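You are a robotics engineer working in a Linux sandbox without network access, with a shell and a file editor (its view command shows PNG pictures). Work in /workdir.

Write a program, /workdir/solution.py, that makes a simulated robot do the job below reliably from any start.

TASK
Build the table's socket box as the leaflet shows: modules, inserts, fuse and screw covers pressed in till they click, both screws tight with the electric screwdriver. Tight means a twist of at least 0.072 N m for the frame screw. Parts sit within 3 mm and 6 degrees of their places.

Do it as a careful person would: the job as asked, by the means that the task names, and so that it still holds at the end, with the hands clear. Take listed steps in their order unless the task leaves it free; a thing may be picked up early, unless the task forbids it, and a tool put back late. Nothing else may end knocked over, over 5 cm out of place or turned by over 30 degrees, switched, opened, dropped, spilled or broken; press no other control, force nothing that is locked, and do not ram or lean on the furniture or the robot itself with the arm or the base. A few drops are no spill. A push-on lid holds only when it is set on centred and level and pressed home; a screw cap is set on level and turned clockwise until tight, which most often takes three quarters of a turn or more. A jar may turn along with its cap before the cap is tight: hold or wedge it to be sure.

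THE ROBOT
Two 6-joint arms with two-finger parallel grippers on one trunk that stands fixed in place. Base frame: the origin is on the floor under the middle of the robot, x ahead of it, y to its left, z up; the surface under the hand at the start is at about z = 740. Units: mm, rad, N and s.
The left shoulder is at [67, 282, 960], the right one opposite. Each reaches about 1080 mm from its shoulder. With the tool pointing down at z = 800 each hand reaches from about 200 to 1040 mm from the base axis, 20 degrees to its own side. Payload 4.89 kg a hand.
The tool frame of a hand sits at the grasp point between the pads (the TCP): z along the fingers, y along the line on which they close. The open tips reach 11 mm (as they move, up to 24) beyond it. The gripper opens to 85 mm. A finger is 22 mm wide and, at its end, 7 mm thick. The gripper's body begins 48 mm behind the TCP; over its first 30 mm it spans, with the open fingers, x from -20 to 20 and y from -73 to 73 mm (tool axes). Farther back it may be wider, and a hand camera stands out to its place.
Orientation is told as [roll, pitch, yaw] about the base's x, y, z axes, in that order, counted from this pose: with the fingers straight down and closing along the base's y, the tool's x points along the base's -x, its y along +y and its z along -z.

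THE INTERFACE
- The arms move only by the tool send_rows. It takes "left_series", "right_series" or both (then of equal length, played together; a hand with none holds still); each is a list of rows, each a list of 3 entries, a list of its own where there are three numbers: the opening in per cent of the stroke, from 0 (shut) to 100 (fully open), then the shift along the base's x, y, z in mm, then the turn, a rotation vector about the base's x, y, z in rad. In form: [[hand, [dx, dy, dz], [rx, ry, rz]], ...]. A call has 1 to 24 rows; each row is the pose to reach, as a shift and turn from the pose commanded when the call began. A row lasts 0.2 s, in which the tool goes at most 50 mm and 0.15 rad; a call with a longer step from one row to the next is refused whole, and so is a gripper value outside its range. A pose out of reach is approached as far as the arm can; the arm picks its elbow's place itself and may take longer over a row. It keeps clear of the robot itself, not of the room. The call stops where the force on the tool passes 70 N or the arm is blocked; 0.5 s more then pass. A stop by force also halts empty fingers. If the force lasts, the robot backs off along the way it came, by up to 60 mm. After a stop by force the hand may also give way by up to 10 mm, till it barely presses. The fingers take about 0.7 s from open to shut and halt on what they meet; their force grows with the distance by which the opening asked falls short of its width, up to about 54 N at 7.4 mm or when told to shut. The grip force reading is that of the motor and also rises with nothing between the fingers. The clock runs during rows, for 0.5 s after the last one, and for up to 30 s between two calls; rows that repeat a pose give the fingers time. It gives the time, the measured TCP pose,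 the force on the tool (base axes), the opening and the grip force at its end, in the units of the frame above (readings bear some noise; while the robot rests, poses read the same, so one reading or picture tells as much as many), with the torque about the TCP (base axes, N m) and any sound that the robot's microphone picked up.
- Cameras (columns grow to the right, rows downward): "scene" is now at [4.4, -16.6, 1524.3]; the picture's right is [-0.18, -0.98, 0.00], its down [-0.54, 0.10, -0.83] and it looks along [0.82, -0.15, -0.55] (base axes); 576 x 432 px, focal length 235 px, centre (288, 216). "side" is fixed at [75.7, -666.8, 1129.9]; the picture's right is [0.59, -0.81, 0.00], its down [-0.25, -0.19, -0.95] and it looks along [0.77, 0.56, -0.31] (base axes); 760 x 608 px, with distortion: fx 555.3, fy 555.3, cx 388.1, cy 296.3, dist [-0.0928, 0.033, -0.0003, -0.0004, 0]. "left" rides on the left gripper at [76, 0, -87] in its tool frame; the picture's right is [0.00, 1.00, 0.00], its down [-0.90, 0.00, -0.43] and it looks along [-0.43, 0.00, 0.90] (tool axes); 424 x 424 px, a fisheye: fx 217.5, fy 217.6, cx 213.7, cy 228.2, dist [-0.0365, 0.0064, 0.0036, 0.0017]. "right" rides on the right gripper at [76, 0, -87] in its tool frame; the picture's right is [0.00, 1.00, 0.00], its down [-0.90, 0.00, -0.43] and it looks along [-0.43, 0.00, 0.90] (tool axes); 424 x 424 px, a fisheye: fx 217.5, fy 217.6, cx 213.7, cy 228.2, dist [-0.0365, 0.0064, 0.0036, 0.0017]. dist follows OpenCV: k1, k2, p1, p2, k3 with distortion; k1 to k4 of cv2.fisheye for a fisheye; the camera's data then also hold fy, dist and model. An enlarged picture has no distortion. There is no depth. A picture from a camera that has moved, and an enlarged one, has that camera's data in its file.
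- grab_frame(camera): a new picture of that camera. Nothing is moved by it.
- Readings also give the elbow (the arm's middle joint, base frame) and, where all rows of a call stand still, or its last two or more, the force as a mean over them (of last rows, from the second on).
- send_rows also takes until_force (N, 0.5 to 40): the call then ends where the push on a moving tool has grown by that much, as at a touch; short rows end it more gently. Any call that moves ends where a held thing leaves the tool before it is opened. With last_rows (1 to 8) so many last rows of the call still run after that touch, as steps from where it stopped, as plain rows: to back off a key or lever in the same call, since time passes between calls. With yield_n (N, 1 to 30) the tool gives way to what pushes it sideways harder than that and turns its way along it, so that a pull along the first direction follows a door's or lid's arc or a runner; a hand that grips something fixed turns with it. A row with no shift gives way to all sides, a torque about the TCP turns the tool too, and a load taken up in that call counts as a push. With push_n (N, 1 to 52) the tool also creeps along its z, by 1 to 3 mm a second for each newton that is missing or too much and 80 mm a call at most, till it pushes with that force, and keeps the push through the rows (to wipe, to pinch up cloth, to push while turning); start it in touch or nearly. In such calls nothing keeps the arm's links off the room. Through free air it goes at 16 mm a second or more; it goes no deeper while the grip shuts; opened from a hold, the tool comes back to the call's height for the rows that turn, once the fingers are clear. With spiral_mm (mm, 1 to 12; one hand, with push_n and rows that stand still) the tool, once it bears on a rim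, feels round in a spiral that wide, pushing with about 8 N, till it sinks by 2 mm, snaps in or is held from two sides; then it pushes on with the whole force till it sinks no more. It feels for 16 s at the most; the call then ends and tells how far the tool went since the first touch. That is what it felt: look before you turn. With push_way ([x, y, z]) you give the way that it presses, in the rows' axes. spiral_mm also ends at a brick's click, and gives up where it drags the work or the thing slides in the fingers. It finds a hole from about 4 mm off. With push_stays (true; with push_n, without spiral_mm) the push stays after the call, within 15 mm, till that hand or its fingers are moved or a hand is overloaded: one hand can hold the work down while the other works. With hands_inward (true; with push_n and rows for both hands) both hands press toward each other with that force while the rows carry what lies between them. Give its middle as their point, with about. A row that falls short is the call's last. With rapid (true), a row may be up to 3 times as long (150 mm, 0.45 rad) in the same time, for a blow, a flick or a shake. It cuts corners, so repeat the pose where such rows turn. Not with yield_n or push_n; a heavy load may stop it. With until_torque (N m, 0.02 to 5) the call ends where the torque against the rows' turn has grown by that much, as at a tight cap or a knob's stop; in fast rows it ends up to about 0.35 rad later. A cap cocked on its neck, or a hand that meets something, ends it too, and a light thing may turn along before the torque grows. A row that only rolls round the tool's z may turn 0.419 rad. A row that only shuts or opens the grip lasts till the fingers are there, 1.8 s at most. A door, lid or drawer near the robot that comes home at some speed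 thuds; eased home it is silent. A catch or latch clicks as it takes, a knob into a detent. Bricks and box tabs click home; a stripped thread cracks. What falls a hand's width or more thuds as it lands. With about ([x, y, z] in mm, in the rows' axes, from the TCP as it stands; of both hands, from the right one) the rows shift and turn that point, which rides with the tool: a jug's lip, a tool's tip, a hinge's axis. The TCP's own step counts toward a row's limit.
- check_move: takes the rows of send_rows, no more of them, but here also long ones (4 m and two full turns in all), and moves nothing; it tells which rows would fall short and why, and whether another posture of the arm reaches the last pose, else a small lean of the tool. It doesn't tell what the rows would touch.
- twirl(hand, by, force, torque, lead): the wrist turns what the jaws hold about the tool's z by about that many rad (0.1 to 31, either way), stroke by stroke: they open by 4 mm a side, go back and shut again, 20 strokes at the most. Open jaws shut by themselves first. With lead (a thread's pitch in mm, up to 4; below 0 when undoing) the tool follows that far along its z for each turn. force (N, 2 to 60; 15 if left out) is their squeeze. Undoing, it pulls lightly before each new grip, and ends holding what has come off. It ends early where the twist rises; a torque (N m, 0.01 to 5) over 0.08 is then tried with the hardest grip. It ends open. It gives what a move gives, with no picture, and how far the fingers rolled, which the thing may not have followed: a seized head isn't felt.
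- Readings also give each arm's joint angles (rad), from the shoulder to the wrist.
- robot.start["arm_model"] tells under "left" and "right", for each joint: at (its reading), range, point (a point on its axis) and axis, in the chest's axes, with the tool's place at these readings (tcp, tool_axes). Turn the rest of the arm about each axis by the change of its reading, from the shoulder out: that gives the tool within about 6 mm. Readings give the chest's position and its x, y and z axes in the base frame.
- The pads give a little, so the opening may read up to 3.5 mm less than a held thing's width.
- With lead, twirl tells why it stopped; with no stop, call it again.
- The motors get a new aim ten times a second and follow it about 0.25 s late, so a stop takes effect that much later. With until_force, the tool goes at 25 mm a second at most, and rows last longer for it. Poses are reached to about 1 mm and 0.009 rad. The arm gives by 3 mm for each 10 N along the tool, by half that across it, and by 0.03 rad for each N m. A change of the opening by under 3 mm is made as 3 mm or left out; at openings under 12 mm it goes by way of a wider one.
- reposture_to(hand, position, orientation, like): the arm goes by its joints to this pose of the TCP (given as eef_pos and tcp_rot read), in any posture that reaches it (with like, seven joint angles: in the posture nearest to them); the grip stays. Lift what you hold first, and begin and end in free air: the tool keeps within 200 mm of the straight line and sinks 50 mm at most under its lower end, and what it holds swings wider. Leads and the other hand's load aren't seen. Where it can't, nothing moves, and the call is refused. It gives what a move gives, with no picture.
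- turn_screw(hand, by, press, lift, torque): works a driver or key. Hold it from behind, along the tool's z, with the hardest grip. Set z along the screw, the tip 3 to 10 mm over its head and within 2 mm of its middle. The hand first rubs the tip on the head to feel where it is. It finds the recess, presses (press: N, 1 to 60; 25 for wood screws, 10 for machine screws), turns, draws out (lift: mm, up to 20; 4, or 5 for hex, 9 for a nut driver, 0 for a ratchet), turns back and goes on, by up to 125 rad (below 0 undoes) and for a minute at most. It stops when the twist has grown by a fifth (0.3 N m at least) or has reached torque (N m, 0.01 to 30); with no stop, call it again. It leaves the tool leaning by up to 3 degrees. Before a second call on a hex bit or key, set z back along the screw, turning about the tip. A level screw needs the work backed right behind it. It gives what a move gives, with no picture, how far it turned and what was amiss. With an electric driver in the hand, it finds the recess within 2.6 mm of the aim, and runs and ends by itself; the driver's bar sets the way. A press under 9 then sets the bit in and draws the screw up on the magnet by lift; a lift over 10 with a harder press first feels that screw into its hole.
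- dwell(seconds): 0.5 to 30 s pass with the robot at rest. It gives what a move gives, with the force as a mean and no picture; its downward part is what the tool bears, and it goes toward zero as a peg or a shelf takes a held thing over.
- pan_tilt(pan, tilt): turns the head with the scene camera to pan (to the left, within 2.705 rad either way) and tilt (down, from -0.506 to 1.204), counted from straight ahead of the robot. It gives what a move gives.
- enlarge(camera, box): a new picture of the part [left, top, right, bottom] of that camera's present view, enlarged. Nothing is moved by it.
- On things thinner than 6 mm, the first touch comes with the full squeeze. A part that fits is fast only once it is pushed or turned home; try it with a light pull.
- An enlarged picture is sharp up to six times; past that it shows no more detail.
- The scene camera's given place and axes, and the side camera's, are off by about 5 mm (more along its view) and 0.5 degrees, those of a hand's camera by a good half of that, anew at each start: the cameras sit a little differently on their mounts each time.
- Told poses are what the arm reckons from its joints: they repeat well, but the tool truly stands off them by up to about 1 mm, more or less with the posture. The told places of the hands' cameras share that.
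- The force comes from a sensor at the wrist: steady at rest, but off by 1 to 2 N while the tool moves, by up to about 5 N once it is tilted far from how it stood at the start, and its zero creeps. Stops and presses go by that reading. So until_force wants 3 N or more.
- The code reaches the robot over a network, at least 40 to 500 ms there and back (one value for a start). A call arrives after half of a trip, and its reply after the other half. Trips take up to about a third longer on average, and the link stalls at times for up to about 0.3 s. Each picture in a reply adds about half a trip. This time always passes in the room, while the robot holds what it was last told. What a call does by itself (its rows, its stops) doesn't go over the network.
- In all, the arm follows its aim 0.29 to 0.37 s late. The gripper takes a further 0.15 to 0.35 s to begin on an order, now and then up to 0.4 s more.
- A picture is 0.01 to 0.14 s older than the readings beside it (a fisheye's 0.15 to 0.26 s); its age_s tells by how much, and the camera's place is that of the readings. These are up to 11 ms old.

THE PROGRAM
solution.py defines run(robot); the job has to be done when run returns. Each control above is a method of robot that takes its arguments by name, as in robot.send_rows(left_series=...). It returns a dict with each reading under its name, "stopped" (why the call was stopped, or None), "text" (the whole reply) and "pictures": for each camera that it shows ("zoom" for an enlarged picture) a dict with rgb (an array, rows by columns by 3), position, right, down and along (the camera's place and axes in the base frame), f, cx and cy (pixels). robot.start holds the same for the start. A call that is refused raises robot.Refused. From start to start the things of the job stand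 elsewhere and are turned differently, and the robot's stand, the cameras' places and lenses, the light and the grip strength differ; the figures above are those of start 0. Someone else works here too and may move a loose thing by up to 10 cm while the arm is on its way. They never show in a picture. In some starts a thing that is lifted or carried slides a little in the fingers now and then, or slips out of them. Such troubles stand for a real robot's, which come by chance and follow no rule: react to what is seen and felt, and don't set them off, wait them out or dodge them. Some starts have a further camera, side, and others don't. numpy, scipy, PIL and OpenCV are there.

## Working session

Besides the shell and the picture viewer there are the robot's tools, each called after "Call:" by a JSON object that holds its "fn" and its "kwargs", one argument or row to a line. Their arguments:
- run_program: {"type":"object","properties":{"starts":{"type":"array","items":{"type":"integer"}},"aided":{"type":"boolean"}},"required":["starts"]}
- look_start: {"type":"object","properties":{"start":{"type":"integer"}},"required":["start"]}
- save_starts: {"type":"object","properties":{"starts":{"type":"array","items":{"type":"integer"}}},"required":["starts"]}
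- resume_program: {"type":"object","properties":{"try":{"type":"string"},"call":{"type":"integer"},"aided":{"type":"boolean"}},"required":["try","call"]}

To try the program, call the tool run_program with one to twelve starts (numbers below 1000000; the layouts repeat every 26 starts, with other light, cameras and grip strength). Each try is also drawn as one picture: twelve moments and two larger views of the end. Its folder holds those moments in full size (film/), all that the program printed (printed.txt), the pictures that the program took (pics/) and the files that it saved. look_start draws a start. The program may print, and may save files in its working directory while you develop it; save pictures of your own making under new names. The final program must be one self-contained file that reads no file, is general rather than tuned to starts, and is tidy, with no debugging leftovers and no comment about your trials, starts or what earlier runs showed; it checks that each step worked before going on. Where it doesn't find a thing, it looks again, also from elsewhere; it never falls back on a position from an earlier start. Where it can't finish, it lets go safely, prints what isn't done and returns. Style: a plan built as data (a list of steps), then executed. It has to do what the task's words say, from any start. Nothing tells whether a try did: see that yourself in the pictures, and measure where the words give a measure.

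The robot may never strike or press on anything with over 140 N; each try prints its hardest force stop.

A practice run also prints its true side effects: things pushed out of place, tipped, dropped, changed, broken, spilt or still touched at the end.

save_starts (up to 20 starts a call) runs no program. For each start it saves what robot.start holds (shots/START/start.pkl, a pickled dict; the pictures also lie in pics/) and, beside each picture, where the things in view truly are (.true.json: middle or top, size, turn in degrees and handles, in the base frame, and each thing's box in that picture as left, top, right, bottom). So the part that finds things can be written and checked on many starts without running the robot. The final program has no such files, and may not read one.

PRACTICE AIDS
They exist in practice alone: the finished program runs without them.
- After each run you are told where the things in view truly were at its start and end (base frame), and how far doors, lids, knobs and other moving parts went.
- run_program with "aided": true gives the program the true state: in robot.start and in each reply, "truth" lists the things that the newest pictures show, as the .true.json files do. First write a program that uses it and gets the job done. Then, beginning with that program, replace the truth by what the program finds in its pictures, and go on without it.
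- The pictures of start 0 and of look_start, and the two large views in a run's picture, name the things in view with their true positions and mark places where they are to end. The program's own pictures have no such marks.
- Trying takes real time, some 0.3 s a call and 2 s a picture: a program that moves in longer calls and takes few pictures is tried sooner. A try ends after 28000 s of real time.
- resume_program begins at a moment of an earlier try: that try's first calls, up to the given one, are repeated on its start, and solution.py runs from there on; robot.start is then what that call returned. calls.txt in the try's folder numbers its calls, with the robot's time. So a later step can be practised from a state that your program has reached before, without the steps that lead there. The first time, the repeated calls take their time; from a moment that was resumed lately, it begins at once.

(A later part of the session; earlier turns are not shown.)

```bash
cd /workdir; cat src/55_bench*; cat src/80_plan*
```

```text
# ----------------------------------------------------------------------------
# The bench: what is known about the things, and how to go and look at them
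# ----------------------------------------------------------------------------

THINGS = ["leaflet", "stand", "driver", "housing", "frame", "block", "switch", "mains 1", "mains 2",
          "charger", "grey carrier", "beige carrier", "inlet", "grommet", "fuse", "blue insert",
          "yellow insert", "purple insert", "green insert", "cover 1", "cover 2", "screw 1", "screw 2"]
DRIVER_SEAT = pose([0, 0, 82.5 - BIT])
LOOKING_DISTANCE = 165.0
BOUNCE = 120.0      # how far a small part may go if it falls out of the hand


class Thing:
    """One thing on the table. Once it sits in another, or in a hand, it goes where that one goes."""

    def __init__(self, name):
        self.name, self.kind = name, KINDS[name.rstrip(" 12")]
        self.base, self.seat = None, None
        self.keyed = False      # whether it must keep its heading, although it looks the same either way
        self.clicked = False
        self.ground = TABLE     # the height of what it lies on
        self.lodged = False     # whether it is caught on the rim of its place
        self.upset = False      # whether it is in doubt how it lies
        self.last = None        # its pose when it got lost
        self.tried = []         # the tool poses in which it has been taken, or missed

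    @property
    def place(self):
        return self.seat if self.base is None else self.base.place @ self.seat

    @property
    def root(self):
        return self if self.base is None else self.base.root

    @property
    def known(self):
        return self.seat is not None and (not isinstance(self.base, Thing) or self.base.known)

    def alike(self):
        return self.kind.alike()[:1 if self.keyed else None]

    def put(self, place, base=None):
        self.base, self.seat = base, place if base is None else inverse(base.place) @ place

    def lose(self):
        self.last, self.upset, self.keyed, self.lodged, self.ground = self.place, True, False, False, TABLE
        self.put(None)

    def listen(self, arm):
        """Whether it has clicked home, by what was last heard of its catch: a snap as it took, or a pop as it let go."""
        snap, pop = arm.heard.rfind("snap"), arm.heard.rfind("pop")
        self.clicked = self.clicked if snap == pop else snap > pop
        return self.clicked

    def is_on(self, other):
        return self is other or isinstance(self.base, Thing) and self.base.is_on(other)


class Bench:
    def __init__(self, robot):
        self.arms = {side: Arm(robot, side) for side in SIDES}
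        self.head = Head(robot)
        self.things = {name: Thing(name) for name in THINGS}
        self.top = None

    def __getitem__(self, name):
        return self.things[name]

    def movable(self):
        """The known parts that lie on the table."""
        return [thing for thing in self.things.values() if thing.kind.holds and thing.base is None and thing.known]

    def boxes(self, *without):
        """The bulk of all known things but these, and what sits on them."""
        known = [thing for thing in self.things.values() if thing.known and not any(map(thing.is_on, without))]
        return sum((thing.kind.shape.boxes.moved(thing.place) for thing in known), Boxes())

    def whole(self, thing):
        """The thing's shape together with all that sits on it."""
        shape = Shape(thing.kind.shape.spacing).add(thing.kind.shape, pose())
        shape.tells = thing.kind.shape.tells
        for other in self.things.values():
            if other.base is thing:
                shape.add(self.whole(other), other.seat)
        return shape

    def travel(self, arm, goal):
        """Takes the hand to the goal through free air; the other arm keeps out of the way."""
        for other in self.arms.values():
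            if other is not arm:
                self.park(other)
        self._go(arm, goal)

    def spread(self, arm, opening):
        """Opens or shuts the empty hand, where there is room for that."""
        balls = np.vstack([hand_balls(round(arm.opening)), hand_balls(opening)])
        if abs(arm.opening - opening) > 1:
            if clearance(arm.side, arm.aim[None], balls, self.boxes())[0] < 3:
                self.park(arm)
            arm.grip(opening)

    def park(self, arm):
        self._go(arm, pose([460, -450 * SIDES[arm.side], 1050], DOWN))

    def bare_way(self, thing, goal):
        """Two points by which a small thing is carried to the goal over bare table, so that a slip does least harm."""
        if thing.kind.shape.size > 100:
            return ()
        ground, reach = TopView.floor_plan()[::4, ::4], thing.kind.shape.size / 3 + 25
        housing = self["housing"].kind.shape.boxes.moved(self["housing"].place)
        risk = 1 + sum(weight * (1 - room).clip(0, 1) for weight, room in (
            (6, self.boxes(thing).distance(ground) / reach), (12, housing.distance(ground) / reach),
            (8, self.top.inland(ground) / reach), (4, self.top.inland(ground) / BOUNCE)))
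        points = np.vstack([thing.place[:2, 3], goal[:2], ground[18:58:4, 20:172:4, :2].reshape(-1, 2)])
        cells, legs = (points - ground[0, 0, :2])[:, ::-1] / 8, np.linalg.norm(points - points[:, None], axis=-1)
        costs = legs * sum(look_up(risk[None], 0, share * cells + (1 - share) * cells[:, None])
                           for share in np.linspace(0.02, 0.98, 25))
        total = costs[0, :, None] + costs + costs[:, 1]
        return points[[k for k in np.unravel_index(total.argmin(), total.shape) if k > 1]]

    def _go(self, arm, goal):
        distance, angle = gap(goal, arm.aim)
        if distance < 1 and angle < 0.01:
            return
        balls, boxes = hand_balls(round(arm.opening)), self.boxes(arm.held)
        if arm.held:
            load = apply(arm.held.seat, self.whole(arm.held).boxes.points())
            balls = np.vstack([balls, np.pad(load, ((0, 0), (0, 1)))])
        vias = self.bare_way(arm.held, point_of(goal, arm.held.seat[:3, 3])) if arm.held and distance > 60 else ()
        rows = route(arm.side, arm.aim, goal, balls, boxes, arm.held is not None, vias)
        if rows is None:
            raise Trouble(f"the {arm.side} arm finds no free way")
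        near = sum(distance < 45 and angle < 0.01 for distance, angle in (gap(row, goal) for row in rows[1:]))
        near *= balls_floor(goal, balls) < TABLE + 70       # low down, it may meet a thing that has been moved
        if not (arm.send(rows[:len(rows) - near]) and arm.send(rows[len(rows) - near:], until_force=9)):
            raise Trouble(f"the {arm.side} arm did not get through ({arm.stopped})")
        if gap(arm.tool, goal)[0] > 2.5:
            arm.reach(goal)

    def _overview(self, offset):
        """Pictures of the whole table from above; the cameras are set up on the way."""
        pictures = []
        for side, arm in self.arms.items():
            stations = [(770, 0.0, 715, y) for y in (520, 312, 104)] + [(900, 0.25, 955, y) for y in (104, 312, 520)]
            taken, ready = [], arm.table is not None
            self.spread(arm, STROKE)
            for x, lean, target, y in stations:
                y = offset - y * SIDES[side]
                self.travel(arm, pose([x - abs(offset) / 2, y, 1035], turn(-lean * Y) @ DOWN))
                ready = ready or calibrate(arm)
                taken.append(arm.photo(np.array([target, y, TABLE + 10]), 165))
            arm.table = np.median([picture.rgb[120:300:4, 120:300:4] for picture in taken], (0, 1, 2)) + 3
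            for picture in taken:
                picture.table, picture.place = arm.table, arm.camera(picture.tool)
            pictures += taken
        return pictures

    def _find(self, thing, pictures):
        """Looks for a thing all over the table. One that has fallen may also have come to rest on another."""
        kind, shape, boxes = thing.kind, self.whole(thing), self.boxes()
        top = TopView(pictures, boxes)
        place, score = top.find(kind, shape, kind.rests * thing.upset)
        note(f"found {thing.name} {score:.2f} {place is not None and place[:3, 3].round()}") if score < 0.6 or thing.upset else None
        thing.put(place)
        if thing.last is not None and thing.name == "frame" and score < 0.75:
            place, support = top.find_askew(kind, thing.last)
            note(f"found askew {support:.2f} {place[:3, 3].round()} {place[2, :3].round(2)}")
            if support > kind.seen and place[2, 3] > TABLE + 9:
                thing.put(place, self["housing"])
                thing.lodged, thing.upset = True, False
        elif thing.upset and shape.size < 35:
            place, aloft = TopView(pictures, self.boxes(*self.movable())).find(kind, shape, kind.rests, TABLE + 48)
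            note(f"found aloft {aloft:.2f} {place is not None and place[:3, 3].round()}")
            if aloft > score:
                column = place[:3, 3] * (1, 1, 0) + np.arange(TABLE + 20, TABLE + 70)[:, None] * Z
                solid = column[boxes.distance(column) < 3]
                if len(solid):
                    thing.ground = solid[-1, 2] - 2.5
                    thing.put(kind.rested(place, thing.ground))

    def survey(self, offset=0.0):
        """Finds every loose thing: where it was, or if that is in doubt, anywhere on the table."""
        pictures = self._overview(offset)
        self.top = TopView(pictures, Boxes())
        loose = [thing for thing in self.things.values() if thing.base is None or thing.lodged and thing.upset]
        for thing in loose:
            if thing.seat is not None:
                place, score = locate_in(pictures, self.boxes(thing), self.whole(thing), thing.place,
                                         min(thing.kind.swing(thing.place), 0.1))
                thing.put(place)
                if score < thing.kind.seen or thing.upset:
                    thing.lose()
        for thing in loose:
            if thing.name == "driver" and thing.seat is None:
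                stand = self["stand"]
                stand.put(stand.place @ stand.kind.alike()[int(stand.place[1, 0] > 0)])
                thing.put(stand.place @ DRIVER_SEAT, stand)
            elif thing.seat is None:
                self._find(thing, pictures)
            if thing.seat is None and thing.name in ("stand", "housing"):
                raise Trouble(f"the {thing.name} is not in sight")
        for picture in pictures:
            picture.cache.clear()

    def viewpoint(self, thing, points, directions):
        """An arm, its pose and one of the points to see the thing at, as nearly as can be from its direction."""
        boxes, others, best = self.boxes(), self.boxes(thing), (np.inf, None)
        for (side, arm), angle in itertools.product(self.arms.items(), (0.4, 0.15)):
            sight = np.array([-math.sin(angle), 0, math.cos(angle)])
            for point, direction in zip(points, directions):
                eyes = point - LOOKING_DISTANCE * leanings() @ sight
                tools = pose(eyes - leanings() @ arm.mount[:3, 3], leanings())
                costs = (np.arccos((unit(eyes - point) @ direction).clip(-1, 1)) + 0.1 * arm.parked
                         + 0.03 * np.abs(Posture(side, tools).roll - Posture(side, arm.aim).roll)
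                         + 0.1 * np.arccos(-tools[:, 2, 2].clip(-1, 1))
                         + 0.3 * ~Posture(side, shifted(tools, 50 * Z)).ok)
                order = [k for k in np.argsort(costs) if costs[k] < best[0]]
                free = clearance(side, tools[order], hand_balls(STROKE), boxes) > 12
                corners, close = point + 5 * np.array([X, -X, Y, -Y]) + 2 * Z, others.near(point, LOOKING_DISTANCE)
                for k in itertools.compress(order, free):
                    cost = costs[k] + close.hide(corners, eyes[k]).mean()
                    best = min(best, (cost, (arm, tools[k], point)), key=lambda pair: pair[0])
        if best[1] is None:
            raise Trouble(f"there is no place to see the {thing.name} from")
        return best[1]

    def look_at(self, thing, points, directions, margin):
        """Views of the thing from close by, from the handiest of these directions."""
        arm, tool, point = self.viewpoint(thing, points, directions)
        self.travel(arm, tool)
        shape = thing.kind.shape
        ends = apply(thing.place, [-150 * X, 150 * X])
        points = [point_of(thing.place, shape.middle)] if shape.size < 100 else [point, *ends]
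        self.looking = arm  # dev
        return [View(arm.photo(point, min(shape.size / 2 + margin, 90)), self.boxes(thing)) for point in points]

    def inspect(self, thing):
        """Looks closely at a loose thing, in doubt from all sides: just where it lies, and which way round.

        False if it is there, but lies in none of its usual ways, as when it leans on something.
        """
        if thing.seat is None:
            raise Trouble(f"the {thing.name} is not in sight")
        kind, shape = thing.kind, self.whole(thing)
        thing.put(kind.rested(thing.place, thing.ground))
        middle, before = point_of(thing.place, shape.middle), thing.place if thing.last is None else thing.last
        tells = [(point_of(thing.place, point), unit(thing.place[:3, :3] @ normal + Z))
                 for point, normal, _ in kind.shape.tells[:2] if thing.place[2, :3] @ normal > -0.5]
        views = self.look_at(thing, *zip(*(tells or [(middle, Z)])), 10)
        place, score, lead = recognise(kind, shape, [thing.place], views, 6, before)
        note(f"  #{shot(f'inspect {thing.name} {score:.2f}', views[0], shape, thing.place, place)} inspect {thing.name} {score:.2f} lead {lead:.1f} {(place - thing.place)[:3, 3].round(1)} {true_of(self.looking, thing, place)}", 2)
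        if thing.upset or lead < 1.2 or score < kind.seen + 0.2 * (len(kind.rests) > 1):
            way = thing.place[:3, np.abs(thing.place[2, :3]).argmin()]
            for side in (way, np.cross(way, Z), -way, np.cross(Z, way)):
                with suppress(Trouble):
                    views += self.look_at(thing, [middle], [unit(side + Z)], 24)
            guesses = kind.laid(thing.place, kind.rests, thing.ground)
            place, score, lead = recognise(kind, shape, guesses, views, 24, before, 1.5 * (not thing.upset))
            note(f"  #{[shot(f'round {thing.name} {score:.2f}', view, shape, thing.place, place) for view in views[1:]][0]} round {thing.name} {score:.2f} lead {lead:.1f} {(place - thing.place)[:3, 3].round(1)} {true_of(self.looking, thing, place)}")
            if score < kind.seen + 0.05:
                if thing.upset and thing.last is not None and score > 0.3:
                    return False
                thing.lose()
                raise Trouble(f"the {thing.name} is not where it was")
        thing.put(kind.rested(place, thing.ground))
        thing.upset, thing.last = lead < 1.2, None
        return True

    def confirm(self, thing, pictures, reach=5.0):
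        """Corrects the place of a thing that isn't held by these pictures, if it shows in them."""
        def within(reach, swing):
            return locate(shape, thing.place, views, reach, min(thing.kind.swing(thing.place), swing))

        if thing.base is None:
            thing.put(thing.kind.rested(thing.place, thing.ground))
        shape, views = self.whole(thing), [View(picture, self.boxes(thing)) for picture in pictures]
        if sum(len(view.outline(shape, thing.place)[0]) for view in views) < 25:
            return
        place, score = within(reach, 0.1)
        jump = shape.size < 100 and gap(place, thing.place)[0] > 2.5        # a glint or a shadow may have misled it
        for reach, swing, margin in ((1.5, 0.03, -0.08 * jump), (20, 0.3, 0.1)):
            if score < thing.kind.seen + 0.2 or margin < 0:
                other = within(reach, swing)
                place, score = other if other[1] > score + margin else (place, score)
        if shape.size > 100:
            place = settle(shape, place, thing.place[2, 3], views)
        note(f"  #{shot(f'confirm {thing.name} {score:.2f}', views[0], shape, thing.place, place)} confirm {thing.name} {score:.2f} {(place - thing.place)[:3, 3].round(1)}", 1 + (score > thing.kind.seen + 0.1))
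        if score < thing.kind.seen:
            raise Trouble(f"the {thing.name} is not where it was")
        thing.put(place, thing.base)


# ----------------------------------------------------------------------------
# The plan
# ----------------------------------------------------------------------------

@dataclass
class Step:
    """One step of the job: a skill, the thing that it works on, and where on which other thing that belongs."""
    skill: callable
    thing: str
    base: str = None
    seat: np.ndarray = None

    def __str__(self):
        return f"{self.skill.__name__.replace('_', ' ')} the {self.thing}"

    def perform(self, bench):
        self.skill(bench, bench[self.thing], *([bench[self.base], self.seat] if self.base else []))


PLAN = [
    Step(choose_place, "housing"),
    Step(fit_in, "inlet", "housing", pose((-SLOT_X, 0, 7), turn(math.pi * Z))),
    Step(fit_in, "grommet", "housing", pose((SLOT_X, 0, 7))),
    Step(fit_in, "switch", "housing", pose((BAYS[0], 0, 10))),
    Step(fit_in, "mains 1", "housing", pose((BAYS[1], 0, 10))),
    Step(fit_in, "mains 2", "housing", pose((BAYS[2], 0, 10))),
    Step(fit_in, "charger", "housing", pose((BAYS[3], 0, 10))),
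    Step(fit_carrier, "grey carrier", "housing", pose((BAYS[4], 0, 10))),
    Step(fit_carrier, "beige carrier", "housing", pose((BAYS[5], 0, 10))),
    Step(fit_in, "fuse", "switch", pose((FUSE_X, 0, 14))),
    Step(fit_in, "blue insert", "grey carrier", pose((-POCKET_X, 0, 12))),
    Step(fit_in, "yellow insert", "grey carrier", pose((POCKET_X, 0, 12))),
    Step(fit_in, "purple insert", "beige carrier", pose((-POCKET_X, 0, 12))),
    Step(fit_in, "green insert", "beige carrier", pose((POCKET_X, 0, 12))),
    Step(fit_in, "frame", "housing", pose((0, 0, 25.5))),
    Step(put_in, "screw 1", "frame", pose((-SCREW_X, 0, THREAD - 0.3))),
    Step(put_in, "screw 2", "frame", pose((SCREW_X, 0, THREAD - 0.3))),
    Step(tighten, "screw 1", "frame", pose((-SCREW_X, 0, -0.3))),
    Step(tighten, "screw 2", "frame", pose((SCREW_X, 0, -0.3))),
    Step(put_in, "driver", "stand", DRIVER_SEAT),
    Step(fit_cover, "cover 1", "frame", pose((-SCREW_X, 0, 10.5))),
    Step(fit_cover, "cover 2", "frame", pose((SCREW_X, 0, 10.5))),
]
OFFSETS = (0, 0, 60, -60, 30, -30)     # from how far aside the table is looked over, at each attempt


def carry_out(bench, step):
    """Does the step; after a trouble, with emptied hands and a new look at the table, it tries again."""
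    for attempt, offset in enumerate(OFFSETS):
        try:
            if attempt or bench.top is None:
                for arm in bench.arms.values():
                    empty_hand(bench, arm)
                bench.survey(offset)
            step.perform(bench)
            return True
        except (Trouble, ValueError) as trouble:        # the latter where a search leaves nothing to choose from
            print(f"{step}: {trouble}")
    return False


def withdraw(bench, arm):
    """Takes the hand away, empty. What can't be put in a proper place is lowered till it bears, and let go there."""
    with suppress(Trouble):
        empty_hand(bench, arm)
    with suppress(Trouble):
        if arm.held:
            arm.feel(arm.tool[2, 3] - TABLE, 3)
            let_go(bench, arm)
        bench.park(arm)


def run(robot):
    bench, steps = Bench(robot), list(PLAN)
    while steps and carry_out(bench, steps[0]):
        steps.pop(0)
    for arm in bench.arms.values():
        withdraw(bench, arm)
    print("Not done: " + "; ".join(map(str, steps)) if steps else "The socket box is built.")
```

```bash
cd /workdir; sed -n 276,312p src/70_skills.py; cat dev/r5.py; cat dev/res.sh; cat dev/r2.py; cat dev/final.py
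```

```text
    start = arm.aim
    for nudge in sorted(grid([X, Y], 10, 5), key=lambda nudge: np.linalg.norm(nudge * (1, 1.3, 0))):
        arm.reach(shifted(start, nudge))
        met = arm.touch(HOVER + 4)
        note(f"  hole {nudge[:2]} {met and round(start[2, 3] - HOVER - met, 1)}")
        if met is None or met < start[2, 3] - HOVER - 2.5:
            return
    raise Trouble("the bit does not find the hole in its stand")


# ----------------------------------------------------------------------------
# Assembling: putting parts in, pressing them home and driving the screws
# ----------------------------------------------------------------------------

def put_in(bench, thing, base, seat):
    """Puts the thing into its place on the base, as far as it goes lightly."""
    kind = thing.kind
    if thing.base is base and not thing.lodged:
        return
    thing.upset |= thing.lodged
    arm, seat = fetch(bench, thing, shifted(seat, (kind.sink - kind.guided) * Z), base)
    seat = shifted(seat, (kind.guided - kind.sink) * Z)
    (find_hole if thing.name == "driver" else line_up)(bench, arm, base, shifted(seat, (kind.sink + HOVER) * Z))

    def sunk():
        return kind.sink - (inverse(base.place @ seat) @ thing.place)[2, 3]

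    depths = np.arange(1, kind.sink - sunk() + 2, 0.5)
    way_in = shifted(arm.tool, -depths[:, None] * Z)
    room = clearance(arm.side, way_in, grasp_balls(round(arm.opening)), bench.boxes(thing))
    deepest = sunk() + depths[np.argmax(np.append(room, 0) < 1) - 1]
    arm.heard, thing.clicked = "", False
    arm.feel(deepest - sunk())
    note(f"  in: touched {bool(arm.stopped)} sunk {sunk():.1f} of {deepest:.1f} force {arm.force.round(0)} {arm.heard}")
    if kind.springs and sunk() < 0:     # of so shallow a hole, the rim is better felt than seen
        base.root.put(shifted(base.root.place, min(-sunk(), 2.5) * Z))
    for feeling in ({}, {"spiral_mm": 3}, {"spiral_mm": 6}):
def sync(b, robot):
    for a in b.arms.values():
        a._read(robot.start); a.aim=a.tool; a.asked_opening=a.opening if a.opening>1 else 0; a.held=None; a.heard=''
def near_truth(arm, p, n=3):
    ts=[t for t in arm.robot.last.get('truth') or [] if 'centre' in t]
    ts.sort(key=lambda t: np.linalg.norm(np.array(t['centre'])-p))
    return ts[:n]
def peek(b, arm, p, name, sides=(0,), up=1.0):
    t=b[name]; t.put(pose(p), b['frame'])
    for a in sides:
        v=b.look_at(t,[np.array(p,float)],[unit(2.5*heading(a)+up*Z)],8)
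        shot(f'peek {name}',v[0],t.kind.shape,t.place,t.place)
        print('PEEK',near_truth(b.looking,np.array(p,float),2))
def say(arm, what):
    print(f' {what}: {arm.tool[:3,3].round(1)} F{arm.force.round(0)} {arm.heard} {arm.stopped or ""}'); arm.heard=''
def run(robot):
    b=restore(robot,RUN,CK); sync(b,robot)
    exec(FIX, dict(globals(), b=b))
def tru(b, arm, name='screw cover'):
    for cam in (arm.side,'scene'):
        r=arm.robot.grab_frame(camera=cam)
        ts=[t for t in r.get('truth') or [] if t['name']==name and np.linalg.norm(np.array(t['centre'])-arm.tool[:3,3])<60]
        if ts: print('   TRUE',cam,ts); return
    print('   none')
def tr(arm):
    r=arm.robot.grab_frame(camera=arm.side)
    return [(t['centre'],t['yaw'],t['tilt']) for t in r.get('truth') or [] if t['name']=='screw cover' and np.linalg.norm(np.array(t['centre'])-arm.tool[:3,3])<60]
def drag_test(a, over, degs, length=5):
    for d in degs:
        w=heading(math.radians(d)); a.heard=''
        a.reach(shifted(over,-length/2*w)); a.feel(14); a.push(6)
        g=a.aim; a.send([shifted(g,k*length/5*w) for k in (1,2,3,4,5,5,5)],push_n=6,push_way=[0,0,-1]); p=a.tool[:3,3].round(1); f=a.force.round(0)
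        t0=tr(a); a.push(30,push_stays=True); z=a.tool[2,3]; t1=tr(a); a.push(3); z3=a.tool[2,3]; a.reach(over)
        print(d,p,f,t0,'|',round(z,1),t1,round(z3,1),a.heard.replace('heard:',''))
        if a.heard.endswith('snap'): break
def rub_test(a, over, load, degs, r=3):
    a.reach(over); a.feel(14); a.push(30); say(a,'snap'); a.push(load); say(a,'eased')
    for d in degs:
        w=heading(math.radians(d)); g=a.aim
        a.send([shifted(g,k*r*w) for k in (0.5,1,1,0.5,0,-0.5,-1,-1,-0.5,0)],push_n=load,push_way=[0,0,-1]); say(a,d)
    print(tr(a)); a.push(30); say(a,30); a.push(3); say(a,3); a.reach(over); say(a,'up'); print(tr(a))
def dshot(run,n):
    import pickle
    return pickle.load(open(f'/workdir/runs/{run}/d{n:03d}.pkl','rb'))
def trn(arm,name,p,r=70):
    q=arm.robot.last.get('truth') or []
    return [(t['centre'],t['yaw'],t['tilt']) for t in q if t['name']==name and np.linalg.norm(np.array(t['centre'])-p)<r]
def set132(b):
    a=b.arms['right']; s=b['screw 1']; d=dshot('086_start132',114)
    s.base=a; s.seat=inverse(d['picture']['tool'])@d['place']; a.held=s; a.asked_opening=0
    b['housing'].put(dshot('086_start132',115)['place'])
    return a,s
# usage: res.sh file RUN CK [extra python]
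cd /workdir; (echo; echo "RUN,CK='$2',$3"; echo "$4") > /tmp/res.py; sh dev/mk.sh $1 /tmp/res.py
VERBOSE=1
def run(robot):
    b=restore(robot,RUN,CK) if RUN else Bench(Counting(robot))
    if 'FIX' in globals(): exec(FIX)
    for k,st in list(enumerate(PLAN))[FROM:UPTO]:
        if b.top is not None: checkpoint(b,f'{k} {st}')
        if not carry_out(b,st): print('FAILED at',k,st); break
    else: print('ALL DONE')
    for arm in b.arms.values():
        withdraw(b, arm)
    checkpoint(b,'end')
import glob,re
text=''.join(open(f).read() for f in sorted(glob.glob('/workdir/src/*.py')) if '05_' not in f)
lines=[l for l in text.split('\n') if not re.match(r'\s*(note|trace)\(',l) and not l.endswith('# dev')]
open('/workdir/solution.py','w').write(open('/workdir/dev/head.txt').read()+'\n'.join(lines))
print(len(lines),'lines; longest',sorted(map(len,lines))[-12:])
```

```bash
cd /workdir; cat src/40_vision.py
```

```text
# ----------------------------------------------------------------------------
# Vision: laying shapes over pictures
# ----------------------------------------------------------------------------

def sample(image, pixels):
    """The image's values at these pixels, which have the form (rows, columns, 2)."""
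    return cv2.remap(image, np.float32(pixels), None, cv2.INTER_LINEAR, borderMode=cv2.BORDER_REPLICATE)


# Each colour's range of log brightness, and how far its tint (the logs of red and of blue over green)
# may lie from its track, which leads from glare to deep shade. All in a light that gives the table
# its usual green and the brightness 1.
TABLE_GREEN = np.array([0.86, 1.0, 0.87])
COLOURS = {
    "table": (-0.9, 0.4, 0.07, [(-0.15, -0.14)]),
    "aluminium": (-0.8, 2.0, 0.08, [(-0.03, 0.0)]),
    "white": (-0.15, 2.0, 0.08, [(-0.01, -0.03)]),
    "grey": (-0.9, 0.15, 0.08, [(-0.03, 0.01)]),
    "black": (-4.0, 0.0, 0.13, [(0.0, 0.01)]),
    "hole": (-5.0, -0.45, 0.5, [(0.0, -0.1)]),
    "steel": (-3.0, 2.0, 0.14, [(-0.08, -0.07)]),
    "beige": (-0.6, 0.7, 0.1, [(0.08, -0.22)]),
    "wood": (-1.1, 0.5, 0.14, [(0.2, -0.42)]),
    "teal": (-1.5, 0.5, 0.15, [(-0.47, 0.0), (-1.7, 0.0)]),
    "green": (-1.9, 0.4, 0.15, [(-0.38, -0.3), (-0.9, -0.66), (-1.6, -1.0)]),
    "blue": (-1.8, 0.5, 0.17, [(-0.2, 0.33), (-0.5, 0.58), (-1.4, 0.85)]),
    "purple": (-1.9, 0.4, 0.17, [(0.11, 0.25), (0.35, 0.68), (0.8, 1.28)]),
    "yellow": (-1.4, 0.6, 0.17, [(0.07, -0.58), (0.17, -2.0)]),
    "orange": (-1.6, 0.6, 0.2, [(0.35, -0.42), (0.57, -0.6), (0.72, -1.5)]),
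    "red": (-1.7, 0.6, 0.2, [(0.55, -0.04), (1.8, -0.18)]),
    "label": (-2.0, 1.0, 0.4, [(0.07, -0.77), (0.26, -2.8)]),
}


def off_track(tints, track):
    """How far each tint lies from the line through the track's points."""
    track = np.float32(track)
    least = np.linalg.norm(tints - track[0], axis=-1)
    for start, way in zip(track, np.diff(track, axis=0)):
        share = np.clip((tints - start) @ way / (way @ way), 0, 1)
        least = np.minimum(least, np.linalg.norm(tints - start - share[..., None] * way, axis=-1))
    return least


def table_colour(rgb, expected):
    """The colour of the table in this picture: that of the pixels with about the expected tint."""
    pixels = cv2.blur(rgb, (3, 3))[::4, ::4].reshape(-1, 3) + 3.0
    tint = np.log(pixels / expected)
    alike = np.linalg.norm(tint - tint.mean(1, keepdims=True), axis=1) < 0.06
    return np.median(pixels[alike], 0) if alike.mean() > 0.1 else expected


def colour_map(picture, name):
    """How well each pixel has this colour, from 0 to 1."""
    if name.startswith("not "):
        return 1 - colour_map(picture, name[4:])
    cache = picture.cache
    if name == "edge" and name not in cache:
        smooth = cv2.GaussianBlur(np.float32(picture.rgb), (0, 0), 1.8)
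        span = np.linalg.norm(cv2.morphologyEx(smooth, cv2.MORPH_GRADIENT, np.ones((9, 9))), axis=2)
        cache[name] = np.clip(span / (smooth.mean(2) + 40) / 0.15 - 0.45, 0, 1)
    if "tint" not in cache:
        even = (cv2.GaussianBlur(np.float32(picture.rgb), (0, 0), 0.8) + 3) * np.float32(
            TABLE_GREEN / table_colour(picture.rgb, picture.table))
        cache["tint"], cache["light"] = np.log(even[..., ::2] / even[..., 1:2]), np.log(even.mean(2))
    if name not in cache:
        (darkest, lightest, tolerance, track), light = COLOURS[name], cache["light"]
        match = np.clip(2 - 1.5 * off_track(cache["tint"], track) / tolerance, 0, 1)
        match *= np.clip(0.5 + 5 * np.minimum(light - darkest, lightest - light), 0, 1)
        if name == "steel":             # it mirrors the table, and shows by its glints and shades
            patchy = np.abs(light - cv2.medianBlur(light, 5)) + np.abs(light - cv2.blur(light, (11, 11)))
            match *= np.clip(cv2.blur(patchy, (3, 3)) / 0.06 - 0.5, 0, 1)
        cache[name] = np.float16(match)
    return cache[name]


def hand_boxes(opening):
    """The gripper as boxes in the tool frame, for what it hides."""
    half, tip, boxes = opening / 2, tip_length(opening), Boxes.between((-38, -42, -130), (32, 42, -62))
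    boxes += Boxes.between((-20, -30, -70), (20, 30, -48))
    for sign in (-1, 1):
        boxes += Boxes.between((-11, sign * (half + 0.3), tip - 38), (11, sign * (half + 7.5), tip - 1))
        boxes += Boxes.between((-8, sign * (half + 7), tip - 38), (8, sign * (half + 13.5), tip - 4))
        boxes += Boxes.between((-19, sign * (half - 1), tip - 56), (19, sign * (half + 30), tip - 38))
        boxes += Boxes.between((-19, sign * (half * 0.4 + 2), -70), (19, sign * (half + 40), tip - 56))
    return boxes


class View:
    """A picture together with what stands in the way in it."""

    def __init__(self, picture, others=Boxes()):
        self.picture = picture
        self.blockers = (others + hand_boxes(picture.opening).moved(picture.tool)).grown(0.5)

    def _shown(self, shape, place, local, normals):
        """Which of these surface points of the placed shape are in sight."""
        points, eye = apply(place, local), self.picture.eye
        shown = self.picture.inside(self.picture.project(points))
        blockers = self.blockers.near(np.vstack([points[shown], eye]), 0)
        shown[shown] = ~(shape.boxes.grown(-0.2).hide((local + 0.4 * normals)[shown], point_of(inverse(place), eye))
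                         | blockers.hide(points[shown], eye))
        return shown

    def outline(self, shape, place):
        """The shape's visible edges: their points, their normals in the picture, their weights."""
        centres, ways, first, second, radius, clear = np.split(shape.edges, (3, 6, 9, 12, 13), 1)
        sight = unit(point_of(inverse(place), self.picture.eye) - centres)
        a, b = (first * sight).sum(1, keepdims=True), (second * sight).sum(1, keepdims=True)
        crease = (a > 0) & (b > 0)
        normals = unit(np.where(crease, first + second, first * abs(b) + second * abs(a)))
        weights = np.where(crease, clear * (np.minimum(a, b) > 0.12), 1.0 * ((a > 0) | (b > 0)))[:, 0]
        keep = (weights > 0.05) & (np.abs((ways * sight).sum(1)) < 0.95)
        local = centres + radius * normals
        keep[keep] = self._shown(shape, place, local[keep], (normals * (1 + radius))[keep])
        points = apply(place, local[keep])
        along = unit(self.picture.project(points + ways[keep] @ place[:3, :3].T) - self.picture.project(points))
        return points, along[:, ::-1] * (1, -1), weights[keep]

    def spots(self, shape, place):
        """The shape's visible spots of colour."""
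        local, normals = shape.spots[:, :3], shape.spots[:, 3:]
        keep = (unit(point_of(inverse(place), self.picture.eye) - local) * normals).sum(1) > 0.3
        keep[keep] = self._shown(shape, place, local[keep], normals[keep])
        return apply(place, local[keep]), shape.colours[keep]

    def tells(self, shape, place):
        """For each of the shape's visible tells, how well it has its colour."""
        eye = point_of(inverse(place), self.picture.eye)
        return [look_up(colour_map(self.picture, colour)[None], 0, self.picture.project(point_of(place, point)))
                for point, normal, colour in shape.tells
                if unit(eye - point) @ normal > 0.25 and self._shown(shape, place, point[None], normal[None])[0]]

    def edge_offsets(self, pixels, across, reach):
        """How far along `across` the nearest good edge lies from each pixel, and how clear it is."""
        if "smooth" not in self.picture.cache:
            self.picture.cache["smooth"] = cv2.GaussianBlur(np.float32(self.picture.rgb), (0, 0), 0.7)
        offsets = np.arange(-math.ceil(reach) - 2, math.ceil(reach) + 2.1, 0.5)
        lines = pixels[:, None] + offsets[:, None] * across[:, None]
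        along = (across[:, ::-1] * (1, -1))[:, None]
        profile = sum(sample(self.picture.cache["smooth"], lines + k * along) for k in (-2, 0, 2)) / 3
        slope = np.linalg.norm(profile[:, 4:] - profile[:, :-4], axis=2)
        contrast = slope / (profile[:, 2:-2].mean(2) + 40)
        offsets = offsets[2:-2]
        peak = np.zeros(slope.shape, bool)
        peak[:, 1:-1] = (slope[:, 1:-1] >= slope[:, :-2]) & (slope[:, 1:-1] > slope[:, 2:])
        clarity = peak * contrast ** 2 / (contrast ** 2 + 0.09 ** 2)
        best = (clarity * contrast ** 0.3 * np.exp(-(offsets / reach) ** 2))[:, 1:-1].argmax(1) + 1
        rows = np.arange(len(pixels))
        before, top, after = (slope[rows, best + k] for k in (-1, 0, 1))
        fraction = np.clip(0.5 * (after - before) / np.maximum(2 * top - before - after, 1e-6), -1, 1)
        return offsets[best] + 0.5 * fraction, clarity[rows, best]


def firmness(axis, slide, spin, lift, lean):
    """Weights for a thing that lies against a plane: it may slide and spin in it, but hardly leave it."""
    normal = np.outer(axis, axis)
    weights = np.zeros((6, 6))
    weights[:3, :3] = normal / lift ** 2 + (np.eye(3) - normal) / slide ** 2
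    weights[3:, 3:] = normal / spin ** 2 + (np.eye(3) - normal) / lean ** 2
    return weights


def fit(sights, guess, prior, reaches=(6, 4, 3, 2, 2), expected=None):
    """Moves a shape from the guess till its edges lie on those of the pictures.

    sights: pairs of a view and the shape that it shows. Gives the pose and the share of the
    edges that were found.
    """
    place, support, pivot = guess, 0.0, None
    expected = guess if expected is None else expected
    for reach in reaches:
        outlines = [(view, *view.outline(shape, place)) for view, shape in sights]
        outlines = [outline for outline in outlines if len(outline[1]) > 5]
        if not outlines:
            return guess, 0.0
        if pivot is None:
            pivot = point_of(inverse(place), np.vstack([outline[1] for outline in outlines]).mean(0))
        middle, rows = point_of(place, pivot), []
        for view, points, across, weights in outlines:
            picture = view.picture
            pixels = picture.project(points)
            offsets, clarity = view.edge_offsets(pixels, across, reach)
            slopes = np.stack([((picture.project(points + 0.01 * e) - pixels) * across).sum(1) / 0.01
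                               for e in (X, Y, Z)], 1)
            noise = math.hypot(0.4, 0.05 * picture.scale(middle))
            rows.append(np.column_stack([slopes, np.cross(points - middle, slopes), offsets]) / noise)
            rows[-1] = np.column_stack([rows[-1], weights, clarity])
        rows = np.vstack(rows)
        jacobian, offsets, weights, clarity = rows[:, :6], rows[:, 6], rows[:, 7], rows[:, 8]
        astray = np.concatenate([point_of(expected, pivot) - middle,
                                 turn_vector(expected[:3, :3] @ place[:3, :3].T)])
        twist = np.zeros(6)
        for width in (2.0 * reach, 1.2 * reach, 0.7 * reach, 0.7 * reach):
            trust = weights * clarity / (1 + ((offsets - jacobian @ twist) / width) ** 2) ** 2
            weighted = jacobian.T * trust * min(1, 60 / weights.sum())
            twist = np.linalg.solve(weighted @ jacobian + prior, weighted @ offsets + prior @ astray)
        place = twisted(place, twist, middle)
        support = np.average(clarity / (1 + ((offsets - jacobian @ twist) / 3) ** 4), weights=weights)
    return place, support


def edge_maps(picture, spread):
    """For eight directions, how clear an edge runs within `spread` pixels of each pixel, from 0 to 255."""
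    if ("edges", spread) not in picture.cache:
        smooth = cv2.GaussianBlur(np.float32(picture.rgb), (0, 0), 0.8)
        slopes = np.stack([cv2.Sobel(smooth, -1, *order) / 4 for order in ((1, 0), (0, 1))], -1)
        energy = (slopes ** 2).sum(-1)
        main = np.take_along_axis(slopes, energy.argmax(2)[..., None, None], 2)[:, :, 0]
        contrast = energy.sum(2) / (smooth.mean(2) + 40) ** 2
        angle, maps = np.arctan2(main[..., 1], main[..., 0]), []
        for k in range(8):
            clarity = contrast / (contrast + 0.14 ** 2) * np.cos(angle - np.float32(k * math.pi / 8)) ** 6
            clarity = cv2.dilate(clarity, np.ones((spread // 2 * 2 + 1,) * 2))
            maps.append(cv2.GaussianBlur(clarity, (0, 0), 0.3 + 0.35 * spread))
        picture.cache["edges", spread] = np.uint8(255 * np.array(maps))
    return picture.cache["edges", spread]


def look_up(maps, layers, pixels):
    columns, rows = np.moveaxis(np.rint(pixels).astype(int), -1, 0)
    return maps[layers, rows.clip(0, maps.shape[1] - 1), columns.clip(0, maps.shape[2] - 1)].astype(np.float32)


def search(sights, places, shifts, step):
    """Tries every one of the places with every shift, and gives the pose that matches best."""
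    best, most = places[0], -1.0
    for place in places:
        edges, colours = [np.zeros((len(shifts), 0))], [np.zeros((len(shifts), 0))]
        for view, shape in sights:
            picture = view.picture
            points, across, weights = view.outline(shape, place)
            if len(points) > 5:
                few = np.flatnonzero(weights > 0.5)[::len(points) // 150 + 1]
                layers = np.rint(np.arctan2(across[few, 1], across[few, 0]) * 8 / math.pi).astype(int) % 8
                spread = min((1, 2, 4, 8), key=lambda n: abs(n - step * picture.scale(points.mean(0))))
                pixels = picture.project(points[few] + shifts[:, None])
                edges.append(look_up(edge_maps(picture, spread), layers, pixels) / 255)
            points, names = view.spots(shape, place)
            for name in set(names):
                pixels = picture.project(points[names == name][::len(points) // 80 + 1] + shifts[:, None])
                colours.append(look_up(colour_map(picture, name)[None], 0, pixels))
        scores = sum(found.sum(1) / (found.shape[1] + 2) for found in map(np.hstack, (edges, colours)))
        if scores.max() > most:
            best, most = shifted(place, shifts[scores.argmax()]), scores.max()
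    return best


def grid(axes, reach, step):
    """Shifts along these axes, up to `reach` either way."""
    steps = np.linspace(-reach, reach, 2 * math.ceil(reach / step) + 1)
    return np.array(list(itertools.product(steps, repeat=len(axes)))) @ np.array(axes)


def colour_share(sights, place, only=None):
    """The share of the shape's visible spots (or of those of one colour) that look as they should."""
    found = [np.zeros(0)]
    for view, shape in sights:
        points, names = view.spots(shape, place)
        for name in set(names) & {only} if only else set(names):
            pixels = view.picture.project(points[names == name])
            found.append(look_up(colour_map(view.picture, name)[None], 0, pixels))
    found = np.concatenate(found)
    return found.sum() / (len(found) + 0.5)


def locate(shape, guess, views, reach, swing, axis=Z, lift=1.0, lean=0.005):
    """Finds a shape that may be `reach` mm and `swing` rad from the guess, square to the axis.

    Gives its pose, and a score from 0 to 1 for how well the pictures bear it out.
    """
    sights = [(view, shape) for view in views]
    points = np.vstack([view.outline(shape, guess)[0] for view in views] + [np.zeros((0, 3))])
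    if len(points) < 10:
        return guess, 0.0
    middle = points.mean(0)
    size = np.linalg.norm(np.cross(points - middle, axis), axis=1).mean() * 1.3
    finest = 1.5 / max(view.picture.scale(middle) for view in views)
    first = unit(np.cross(axis, guess[:3, np.abs(axis @ guess[:3, :3]).argmin()]))
    place, step = guess, max(reach / 8, finest, size * swing / 40)
    while True:
        angles = grid([[1]], min(swing, math.pi), 1.5 * step / size)
        places = [twisted(place, np.concatenate([np.zeros(3), angle * axis]), middle) for angle in angles]
        place = search(sights, places, grid([first, np.cross(axis, first)], reach, step), step)
        if step < 2.5 * finest:
            break
        reach, swing, step = 1.5 * step, min(swing, 2 * step / size), max(step / 3, finest)
    prior = firmness(axis, 3.0, 3.0 / size, min(lift, shape.size / 80), min(lean, 0.6 / shape.size))
    place, support = fit(sights, place, prior)
    glare = 0.4 if finest < 0.5 else 0.0        # from close by, glare may wash out a thing's colour
    return place, math.sqrt(support * max(colour_share(sights, place), glare))


def settle(shape, place, level, views):
    """The best pose of a long shape near this height; its edges fit nearly as well a little nearer or farther off."""
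    sights, prior = [(view, shape) for view in views], firmness(Z, 3, 0.05, 0.3, 0.6 / shape.size)
    sight = unit(sum((view.outline(shape, place)[0] - view.picture.eye).sum(0) for view in views))
    fits = [fit(sights, shifted(place, step * sight), prior, expected=pose([*place[:2, 3], level], place[:3, :3]))
            for step in (0, -2.5, 2.5)]
    best, support = max(fits[1:], key=lambda found: found[1])
    return best if support > fits[0][1] + 0.02 else fits[0][0]


def recognise(kind, shape, guesses, views, reach, before, trust=0.0):
    """Tells which way round a thing lies, near one of the guesses; the first counts `trust` more.

    Gives its pose, its score, and how sure that way is: by its lead over the next best, and by its tells.
    Of ways that look the same, the one that is nearest to its pose `before` is taken.
    """
    def apart(a, b):
        return min(gap(twin, b)[1] for twin in a @ alike)

    laden = len(shape.edges) > len(kind.shape.edges)
    ways, alike = [], kind.alike()[:1 if laden else None]
    for guess in guesses:
        found, _ = locate(shape, guess, views, reach, kind.swing(guess))
        for quarter in range(4):
            place = twisted(found, quarter * math.pi / 2 * np.eye(6)[5], point_of(found, shape.middle))
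            if all(apart(place, other) > 0.3 for *_, other in ways):
                place, _ = locate(shape, place, views, 2, 0.02)
                fits = [(view, *locate(shape, place, [view], 1.5, 0.01)) for view in views]
                score = np.mean([score for _, _, score in fits if score] or 0)
                tells = [match - 0.5 for view, seen, _ in fits for match in view.tells(kind.shape, seen)]
                weight = 20 * score + 7 * sum(tells) / (len(tells) + 2) - 0.2 * apart(place, before)
                ways.append((weight + trust * (guess is guesses[0]), score, 10 * np.mean(tells or 1), place))
    ways.sort(key=lambda way: -way[0])
    if DEBUG: print([(round(w, 1), round(s, 2), round(math.degrees(apart(p, DEBUG[0])))) for w, s, _, p in ways[:4]])  # dev
    weight, score, telling, place = ways[0]
    twins = place @ alike[:None if kind.symmetry else 1]
    return min(twins, key=lambda twin: gap(twin, before)[1]), score, min(weight - (ways + [(0,)])[1][0], telling)


def locate_held(shape, guess, views):
    """Finds a shape between the fingers, where it may have slid or swung; gives its pose and support.

    The pictures tell little along their line of sight, so slides across it, down and out of the hand are tried first.
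    """
    def merit(found):
        place, support = found
        return (support + 0.6 * colour_share(sights, place) + 0.25 * np.mean(views[-1].tells(shape, place) or 0.7)
                - 0.035 * np.linalg.norm((place - guess)[:3, 3] * (1, 1, 0.6)) - 0.5 * gap(place, guess)[1])

    sights, picture = [(view, shape) for view in views], views[-1].picture
    closing, sight, slack = picture.tool[:3, 1], picture.place[:3, 2], max(1, gap(picture.tool, guess)[0] / 40)
    snug = firmness(closing, 0.1, 0.001, 0.1, 0.001) / slack ** 2
    fits = [fit(sights, guess, snug)]
    if fits[0][1] < 0.78 or gap(fits[0][0], guess)[0] > 1:
        for way, least, most in ((unit(np.cross(closing, sight)), -7, 7), (-Z, 1, 12), (picture.tool[:3, 2], 1, 12)):
            fits.append(fit(sights, search(sights, [guess], np.arange(least, most, 0.3)[:, None] * way, 0.3), snug))
    if max(support for _, support in fits) < 0.7:
        swung, _ = locate(shape, guess, views, 9, min(0.35, 25 / shape.size), closing, 0.1, 0.001)
        fits.append(fit(sights, shifted(swung, (guess - swung)[:3, 3] @ sight * sight * (shape.size < 40)), snug))
    return max(fits, key=merit)


def locate_in(pictures, others, shape, guess, swing):
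    """Locates a shape in those of the pictures that show most of it."""
    views = [View(picture, others) for picture in pictures]
    shown = np.array([len(view.outline(shape, guess)[0]) for view in views])
    order = [k for k in np.argsort(-shown)[:2 if shape.size < 150 else 6] if shown[k] > 0.3 * shown.max()]
    return locate(shape, guess, [views[k] for k in order], min(4 + shape.size / 9, 16), swing)


class TopView:
    """The table as seen from above, put together from several pictures."""
    CELL = 2.0
    ORIGIN, CELLS = np.array([480.0, -760.0]), (380, 760)

    def __init__(self, pictures, known):
        self.pictures, self.known = pictures, known
        self.clear = [self._clear(picture) for picture in pictures]
        self.bare = self.colour("table", TABLE) > 0.5
        _, patches = cv2.connectedComponents(cv2.morphologyEx(np.uint8(self.bare), cv2.MORPH_OPEN, np.ones((11, 11))))
        largest = np.bincount(patches.ravel(), patches.ravel() > 0).argmax()
        self.on_table = cv2.fillConvexPoly(np.zeros(self.CELLS, np.uint8),
                                           cv2.convexHull(cv2.findNonZero(np.uint8(patches == largest))), 1)

    @classmethod
    def floor_plan(cls):
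        """For each cell, its point just over the table."""
        cells = np.stack(np.meshgrid(*map(np.arange, cls.CELLS), indexing="ij"), -1)
        return np.dstack([cls.ORIGIN + cls.CELL * cells, np.full(cls.CELLS, TABLE + 5)])

    def inland(self, points):
        """How far these points lie from the table's edge."""
        depth = cv2.distanceTransform(np.pad(self.on_table[1:-1, 1:-1], 1), cv2.DIST_L2, 3) * self.CELL
        return look_up(depth[None], 0, ((points[..., :2] - self.ORIGIN) / self.CELL)[..., ::-1])

    def _clear(self, picture):
        """The pixels that show neither the hand nor a thing that is known already."""
        clear = np.ones(picture.rgb.shape[:2], np.float32)
        for corners in (self.known.grown(2) + hand_boxes(picture.opening).moved(picture.tool)).corners():
            if ((corners - picture.eye) @ picture.place[:3, 2]).min() > 5:
                cv2.fillConvexPoly(clear, cv2.convexHull(np.int32(picture.project(corners))), 0)
        return clear

    def colour(self, name, level):
        """For each cell, how well it has this colour in the pictures that show it."""
        to_base = np.array([[0, self.CELL, self.ORIGIN[0]], [self.CELL, 0, self.ORIGIN[1]], [0, 0, level]])
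        total = np.zeros(self.CELLS + (2,), np.float32)
        for picture, clear in zip(self.pictures, self.clear):
            lens = np.array([[picture.f, 0, picture.centre[0]], [0, picture.f, picture.centre[1]], Z])
            warp = lens @ picture.place[:3, :3].T @ (to_base - np.outer(picture.eye, Z))
            layers = cv2.GaussianBlur(np.dstack([colour_map(picture, name) * clear, clear]), (0, 0),
                                      0.4 * self.CELL * picture.f / (picture.eye[2] - level))
            ahead = warp[2, 0] * np.arange(self.CELLS[1]) + warp[2, 1] * np.arange(self.CELLS[0])[:, None]
            total += (ahead + warp[2, 2] > 0)[..., None] * cv2.warpPerspective(
                layers, warp, self.CELLS[::-1], flags=cv2.INTER_LINEAR | cv2.WARP_INVERSE_MAP)
        return total[..., 0] / np.maximum(total[..., 1], 0.5)

    def candidates(self, kind, shape, ground):
        """The poses at which the table shows a patch of the shape's main colour and its form, and how well."""
        rest = kind.rests[0]
        points, normals, height = shape.spots[:, :3], shape.spots[:, 3:], kind.height(rest)
        shown = (normals @ rest[2] > 0.3) & ~shape.boxes.grown(-0.2).hide(points + 0.4 * normals, 1e5 * rest[2])
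        name = Counter(shape.colours[shown]).most_common(1)[0][0]
        spots = points[shown & (shape.colours == name)] @ rest.T
        colour = self.colour(name, ground + height + spots[:, 2].mean())
        size, moat = np.linalg.norm(spots[:, :2], axis=1).max(), 2 + 2 * shape.spacing + 0.3 * height
        half = math.ceil((size + moat + 8) / self.CELL)
        best, headings = np.zeros(self.CELLS, np.float32), np.zeros(self.CELLS)
        for angle in np.arange(0, math.tau, min(8 / size, 0.5)):
            inner = np.zeros((2 * half + 1,) * 2, np.float32)
            np.add.at(inner, tuple(np.int32(np.rint((spots @ turn(angle * Z).T)[:, :2] / self.CELL) + half).T), 1)
            away = cv2.distanceTransform(np.uint8(inner == 0), cv2.DIST_L2, 3) * self.CELL
            outer = (away > moat) & (away < moat + 8)
            match = cv2.filter2D(colour, -1, inner / inner.sum() - 0.7 * outer / outer.sum(),
                                 borderType=cv2.BORDER_CONSTANT)
            headings[match > best] = angle
            best = np.maximum(best, match)
        if height < 6:      # what is so low has bare table all round it
            ring = cv2.circle(np.zeros((17, 17), np.float32), (8, 8), 8, 1)
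            best *= cv2.filter2D(np.float32(self.bare), -1, ring / ring.sum())
        best *= cv2.erode(self.on_table, np.ones((5, 25)), borderValue=0) | (size > 100)
        for _ in range(3):
            cell = np.unravel_index(best.argmax(), best.shape)
            if best[cell] < 0.15:
                return
            spot = [*(self.ORIGIN + self.CELL * np.array(cell)), ground + height]
            yield pose(spot, turn(headings[cell] * Z) @ rest), best[cell]
            cv2.circle(best, (int(cell[1]), int(cell[0])), int(min(size, 30) / self.CELL + 4), 0, -1)

    def find(self, kind, shape, rests, ground=TABLE):
        """The best match for this shape in the pictures: its pose and its score."""
        best, most = (None, 0.0), 0.0
        for found, match in self.candidates(kind, shape, ground):
            for guess in kind.laid(found, rests, ground) if match > most else ():
                place, score = locate_in(self.pictures, self.known, shape, guess, kind.swing(guess))
                apart = shape.size > 100 or self.known.distance(point_of(place, shape.middle)) > 2
                if score * match > most and score > kind.seen and apart:
                    best, most = (place, score), score * match
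        return best

    def find_askew(self, kind, near):
        """The best match near this pose for a long, thin thing that leans or lies on another: its pose and support."""
        def places(guesses):
            x, y, lift, yaw, pitch, roll = guesses[..., None]
            axes = turn(yaw * Z) @ kind.rested(near)[:3, :3] @ turn(pitch * Y) @ turn(roll * X)
            lowest = (axes[:, 2] @ shape.boxes.corners().reshape(-1, 3).T).min(1, keepdims=True)
            return pose((near[0, 3] + x) * X + (near[1, 3] + y) * Y + (TABLE - lowest + lift.clip(0)) * Z, axes)

        def misfits(guesses):
            points, total, count = apply(places(guesses), inner), 0, 0.2
            for picture, likeness in maps:
                pixels = picture.project(points)
                shown = picture.inside(pixels)
                total, count = total + shown * look_up(likeness[None], 0, pixels), count + shown
            return -(total / count).mean(1)

        shape, maps, fits = kind.shape, [], []
        inner = shape.boxes.grown(-2.2).points(14)[::3]
        for picture, clear in zip(self.pictures, self.clear):
            colour = np.float32(colour_map(picture, shape.colours[-1]))
            close = np.exp(-cv2.distanceTransform(np.uint8(colour * clear < 0.5), cv2.DIST_L2, 3) / 10)
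            if picture.inside(picture.project(near[:3, 3]), -250):
                maps.append((picture, np.where(clear, (close + colour) / 2, np.maximum(0.3, 0.8 * colour))))
        sights = [(View(picture, self.known), shape) for picture, _ in maps]
        for roll in (0, 0, 0.5, -0.5, 0.85, -0.85, 1.1, -1.1):
            bounds = [(-110, 110), (-130, 130), (-50, 60), (-0.7, 0.7), (-0.2, 0.2), (roll - 0.2, roll + 0.2)]
            best = differential_evolution(misfits, bounds, popsize=40, maxiter=120, tol=0.001, polish=False,
                                          vectorized=True, updating="deferred", seed=len(fits)).x
            fits.append(fit(sights, places(best[:, None])[0], firmness(Z, 10, 0.1, 10, 0.2), (10, 8, 6, 4, 3, 2, 2)))
        return max(fits, key=lambda found: found[1])


def calibrate(arm):
    """Finds where the hand's camera truly sits, by the open fingers in its picture."""
    picture = arm.photo(point_of(arm.tool, (0, 0, 0)), 62)
    mount = picture.place = inverse(picture.tool) @ picture.place
    view = View(picture)
    view.blockers = Boxes()
    sights = [(view, finger_shape())]
    fingers = search(sights, [pose()], grid([X, Y, Z], 10, 0.9), 0.9)
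    fingers, support = fit(sights, fingers, firmness(Z, 3, 0.004, 3, 0.004), expected=pose())
    if support > 0.8:
        arm.camera_fix = inverse(arm.mount) @ inverse(fingers) @ mount
    return support > 0.8
```

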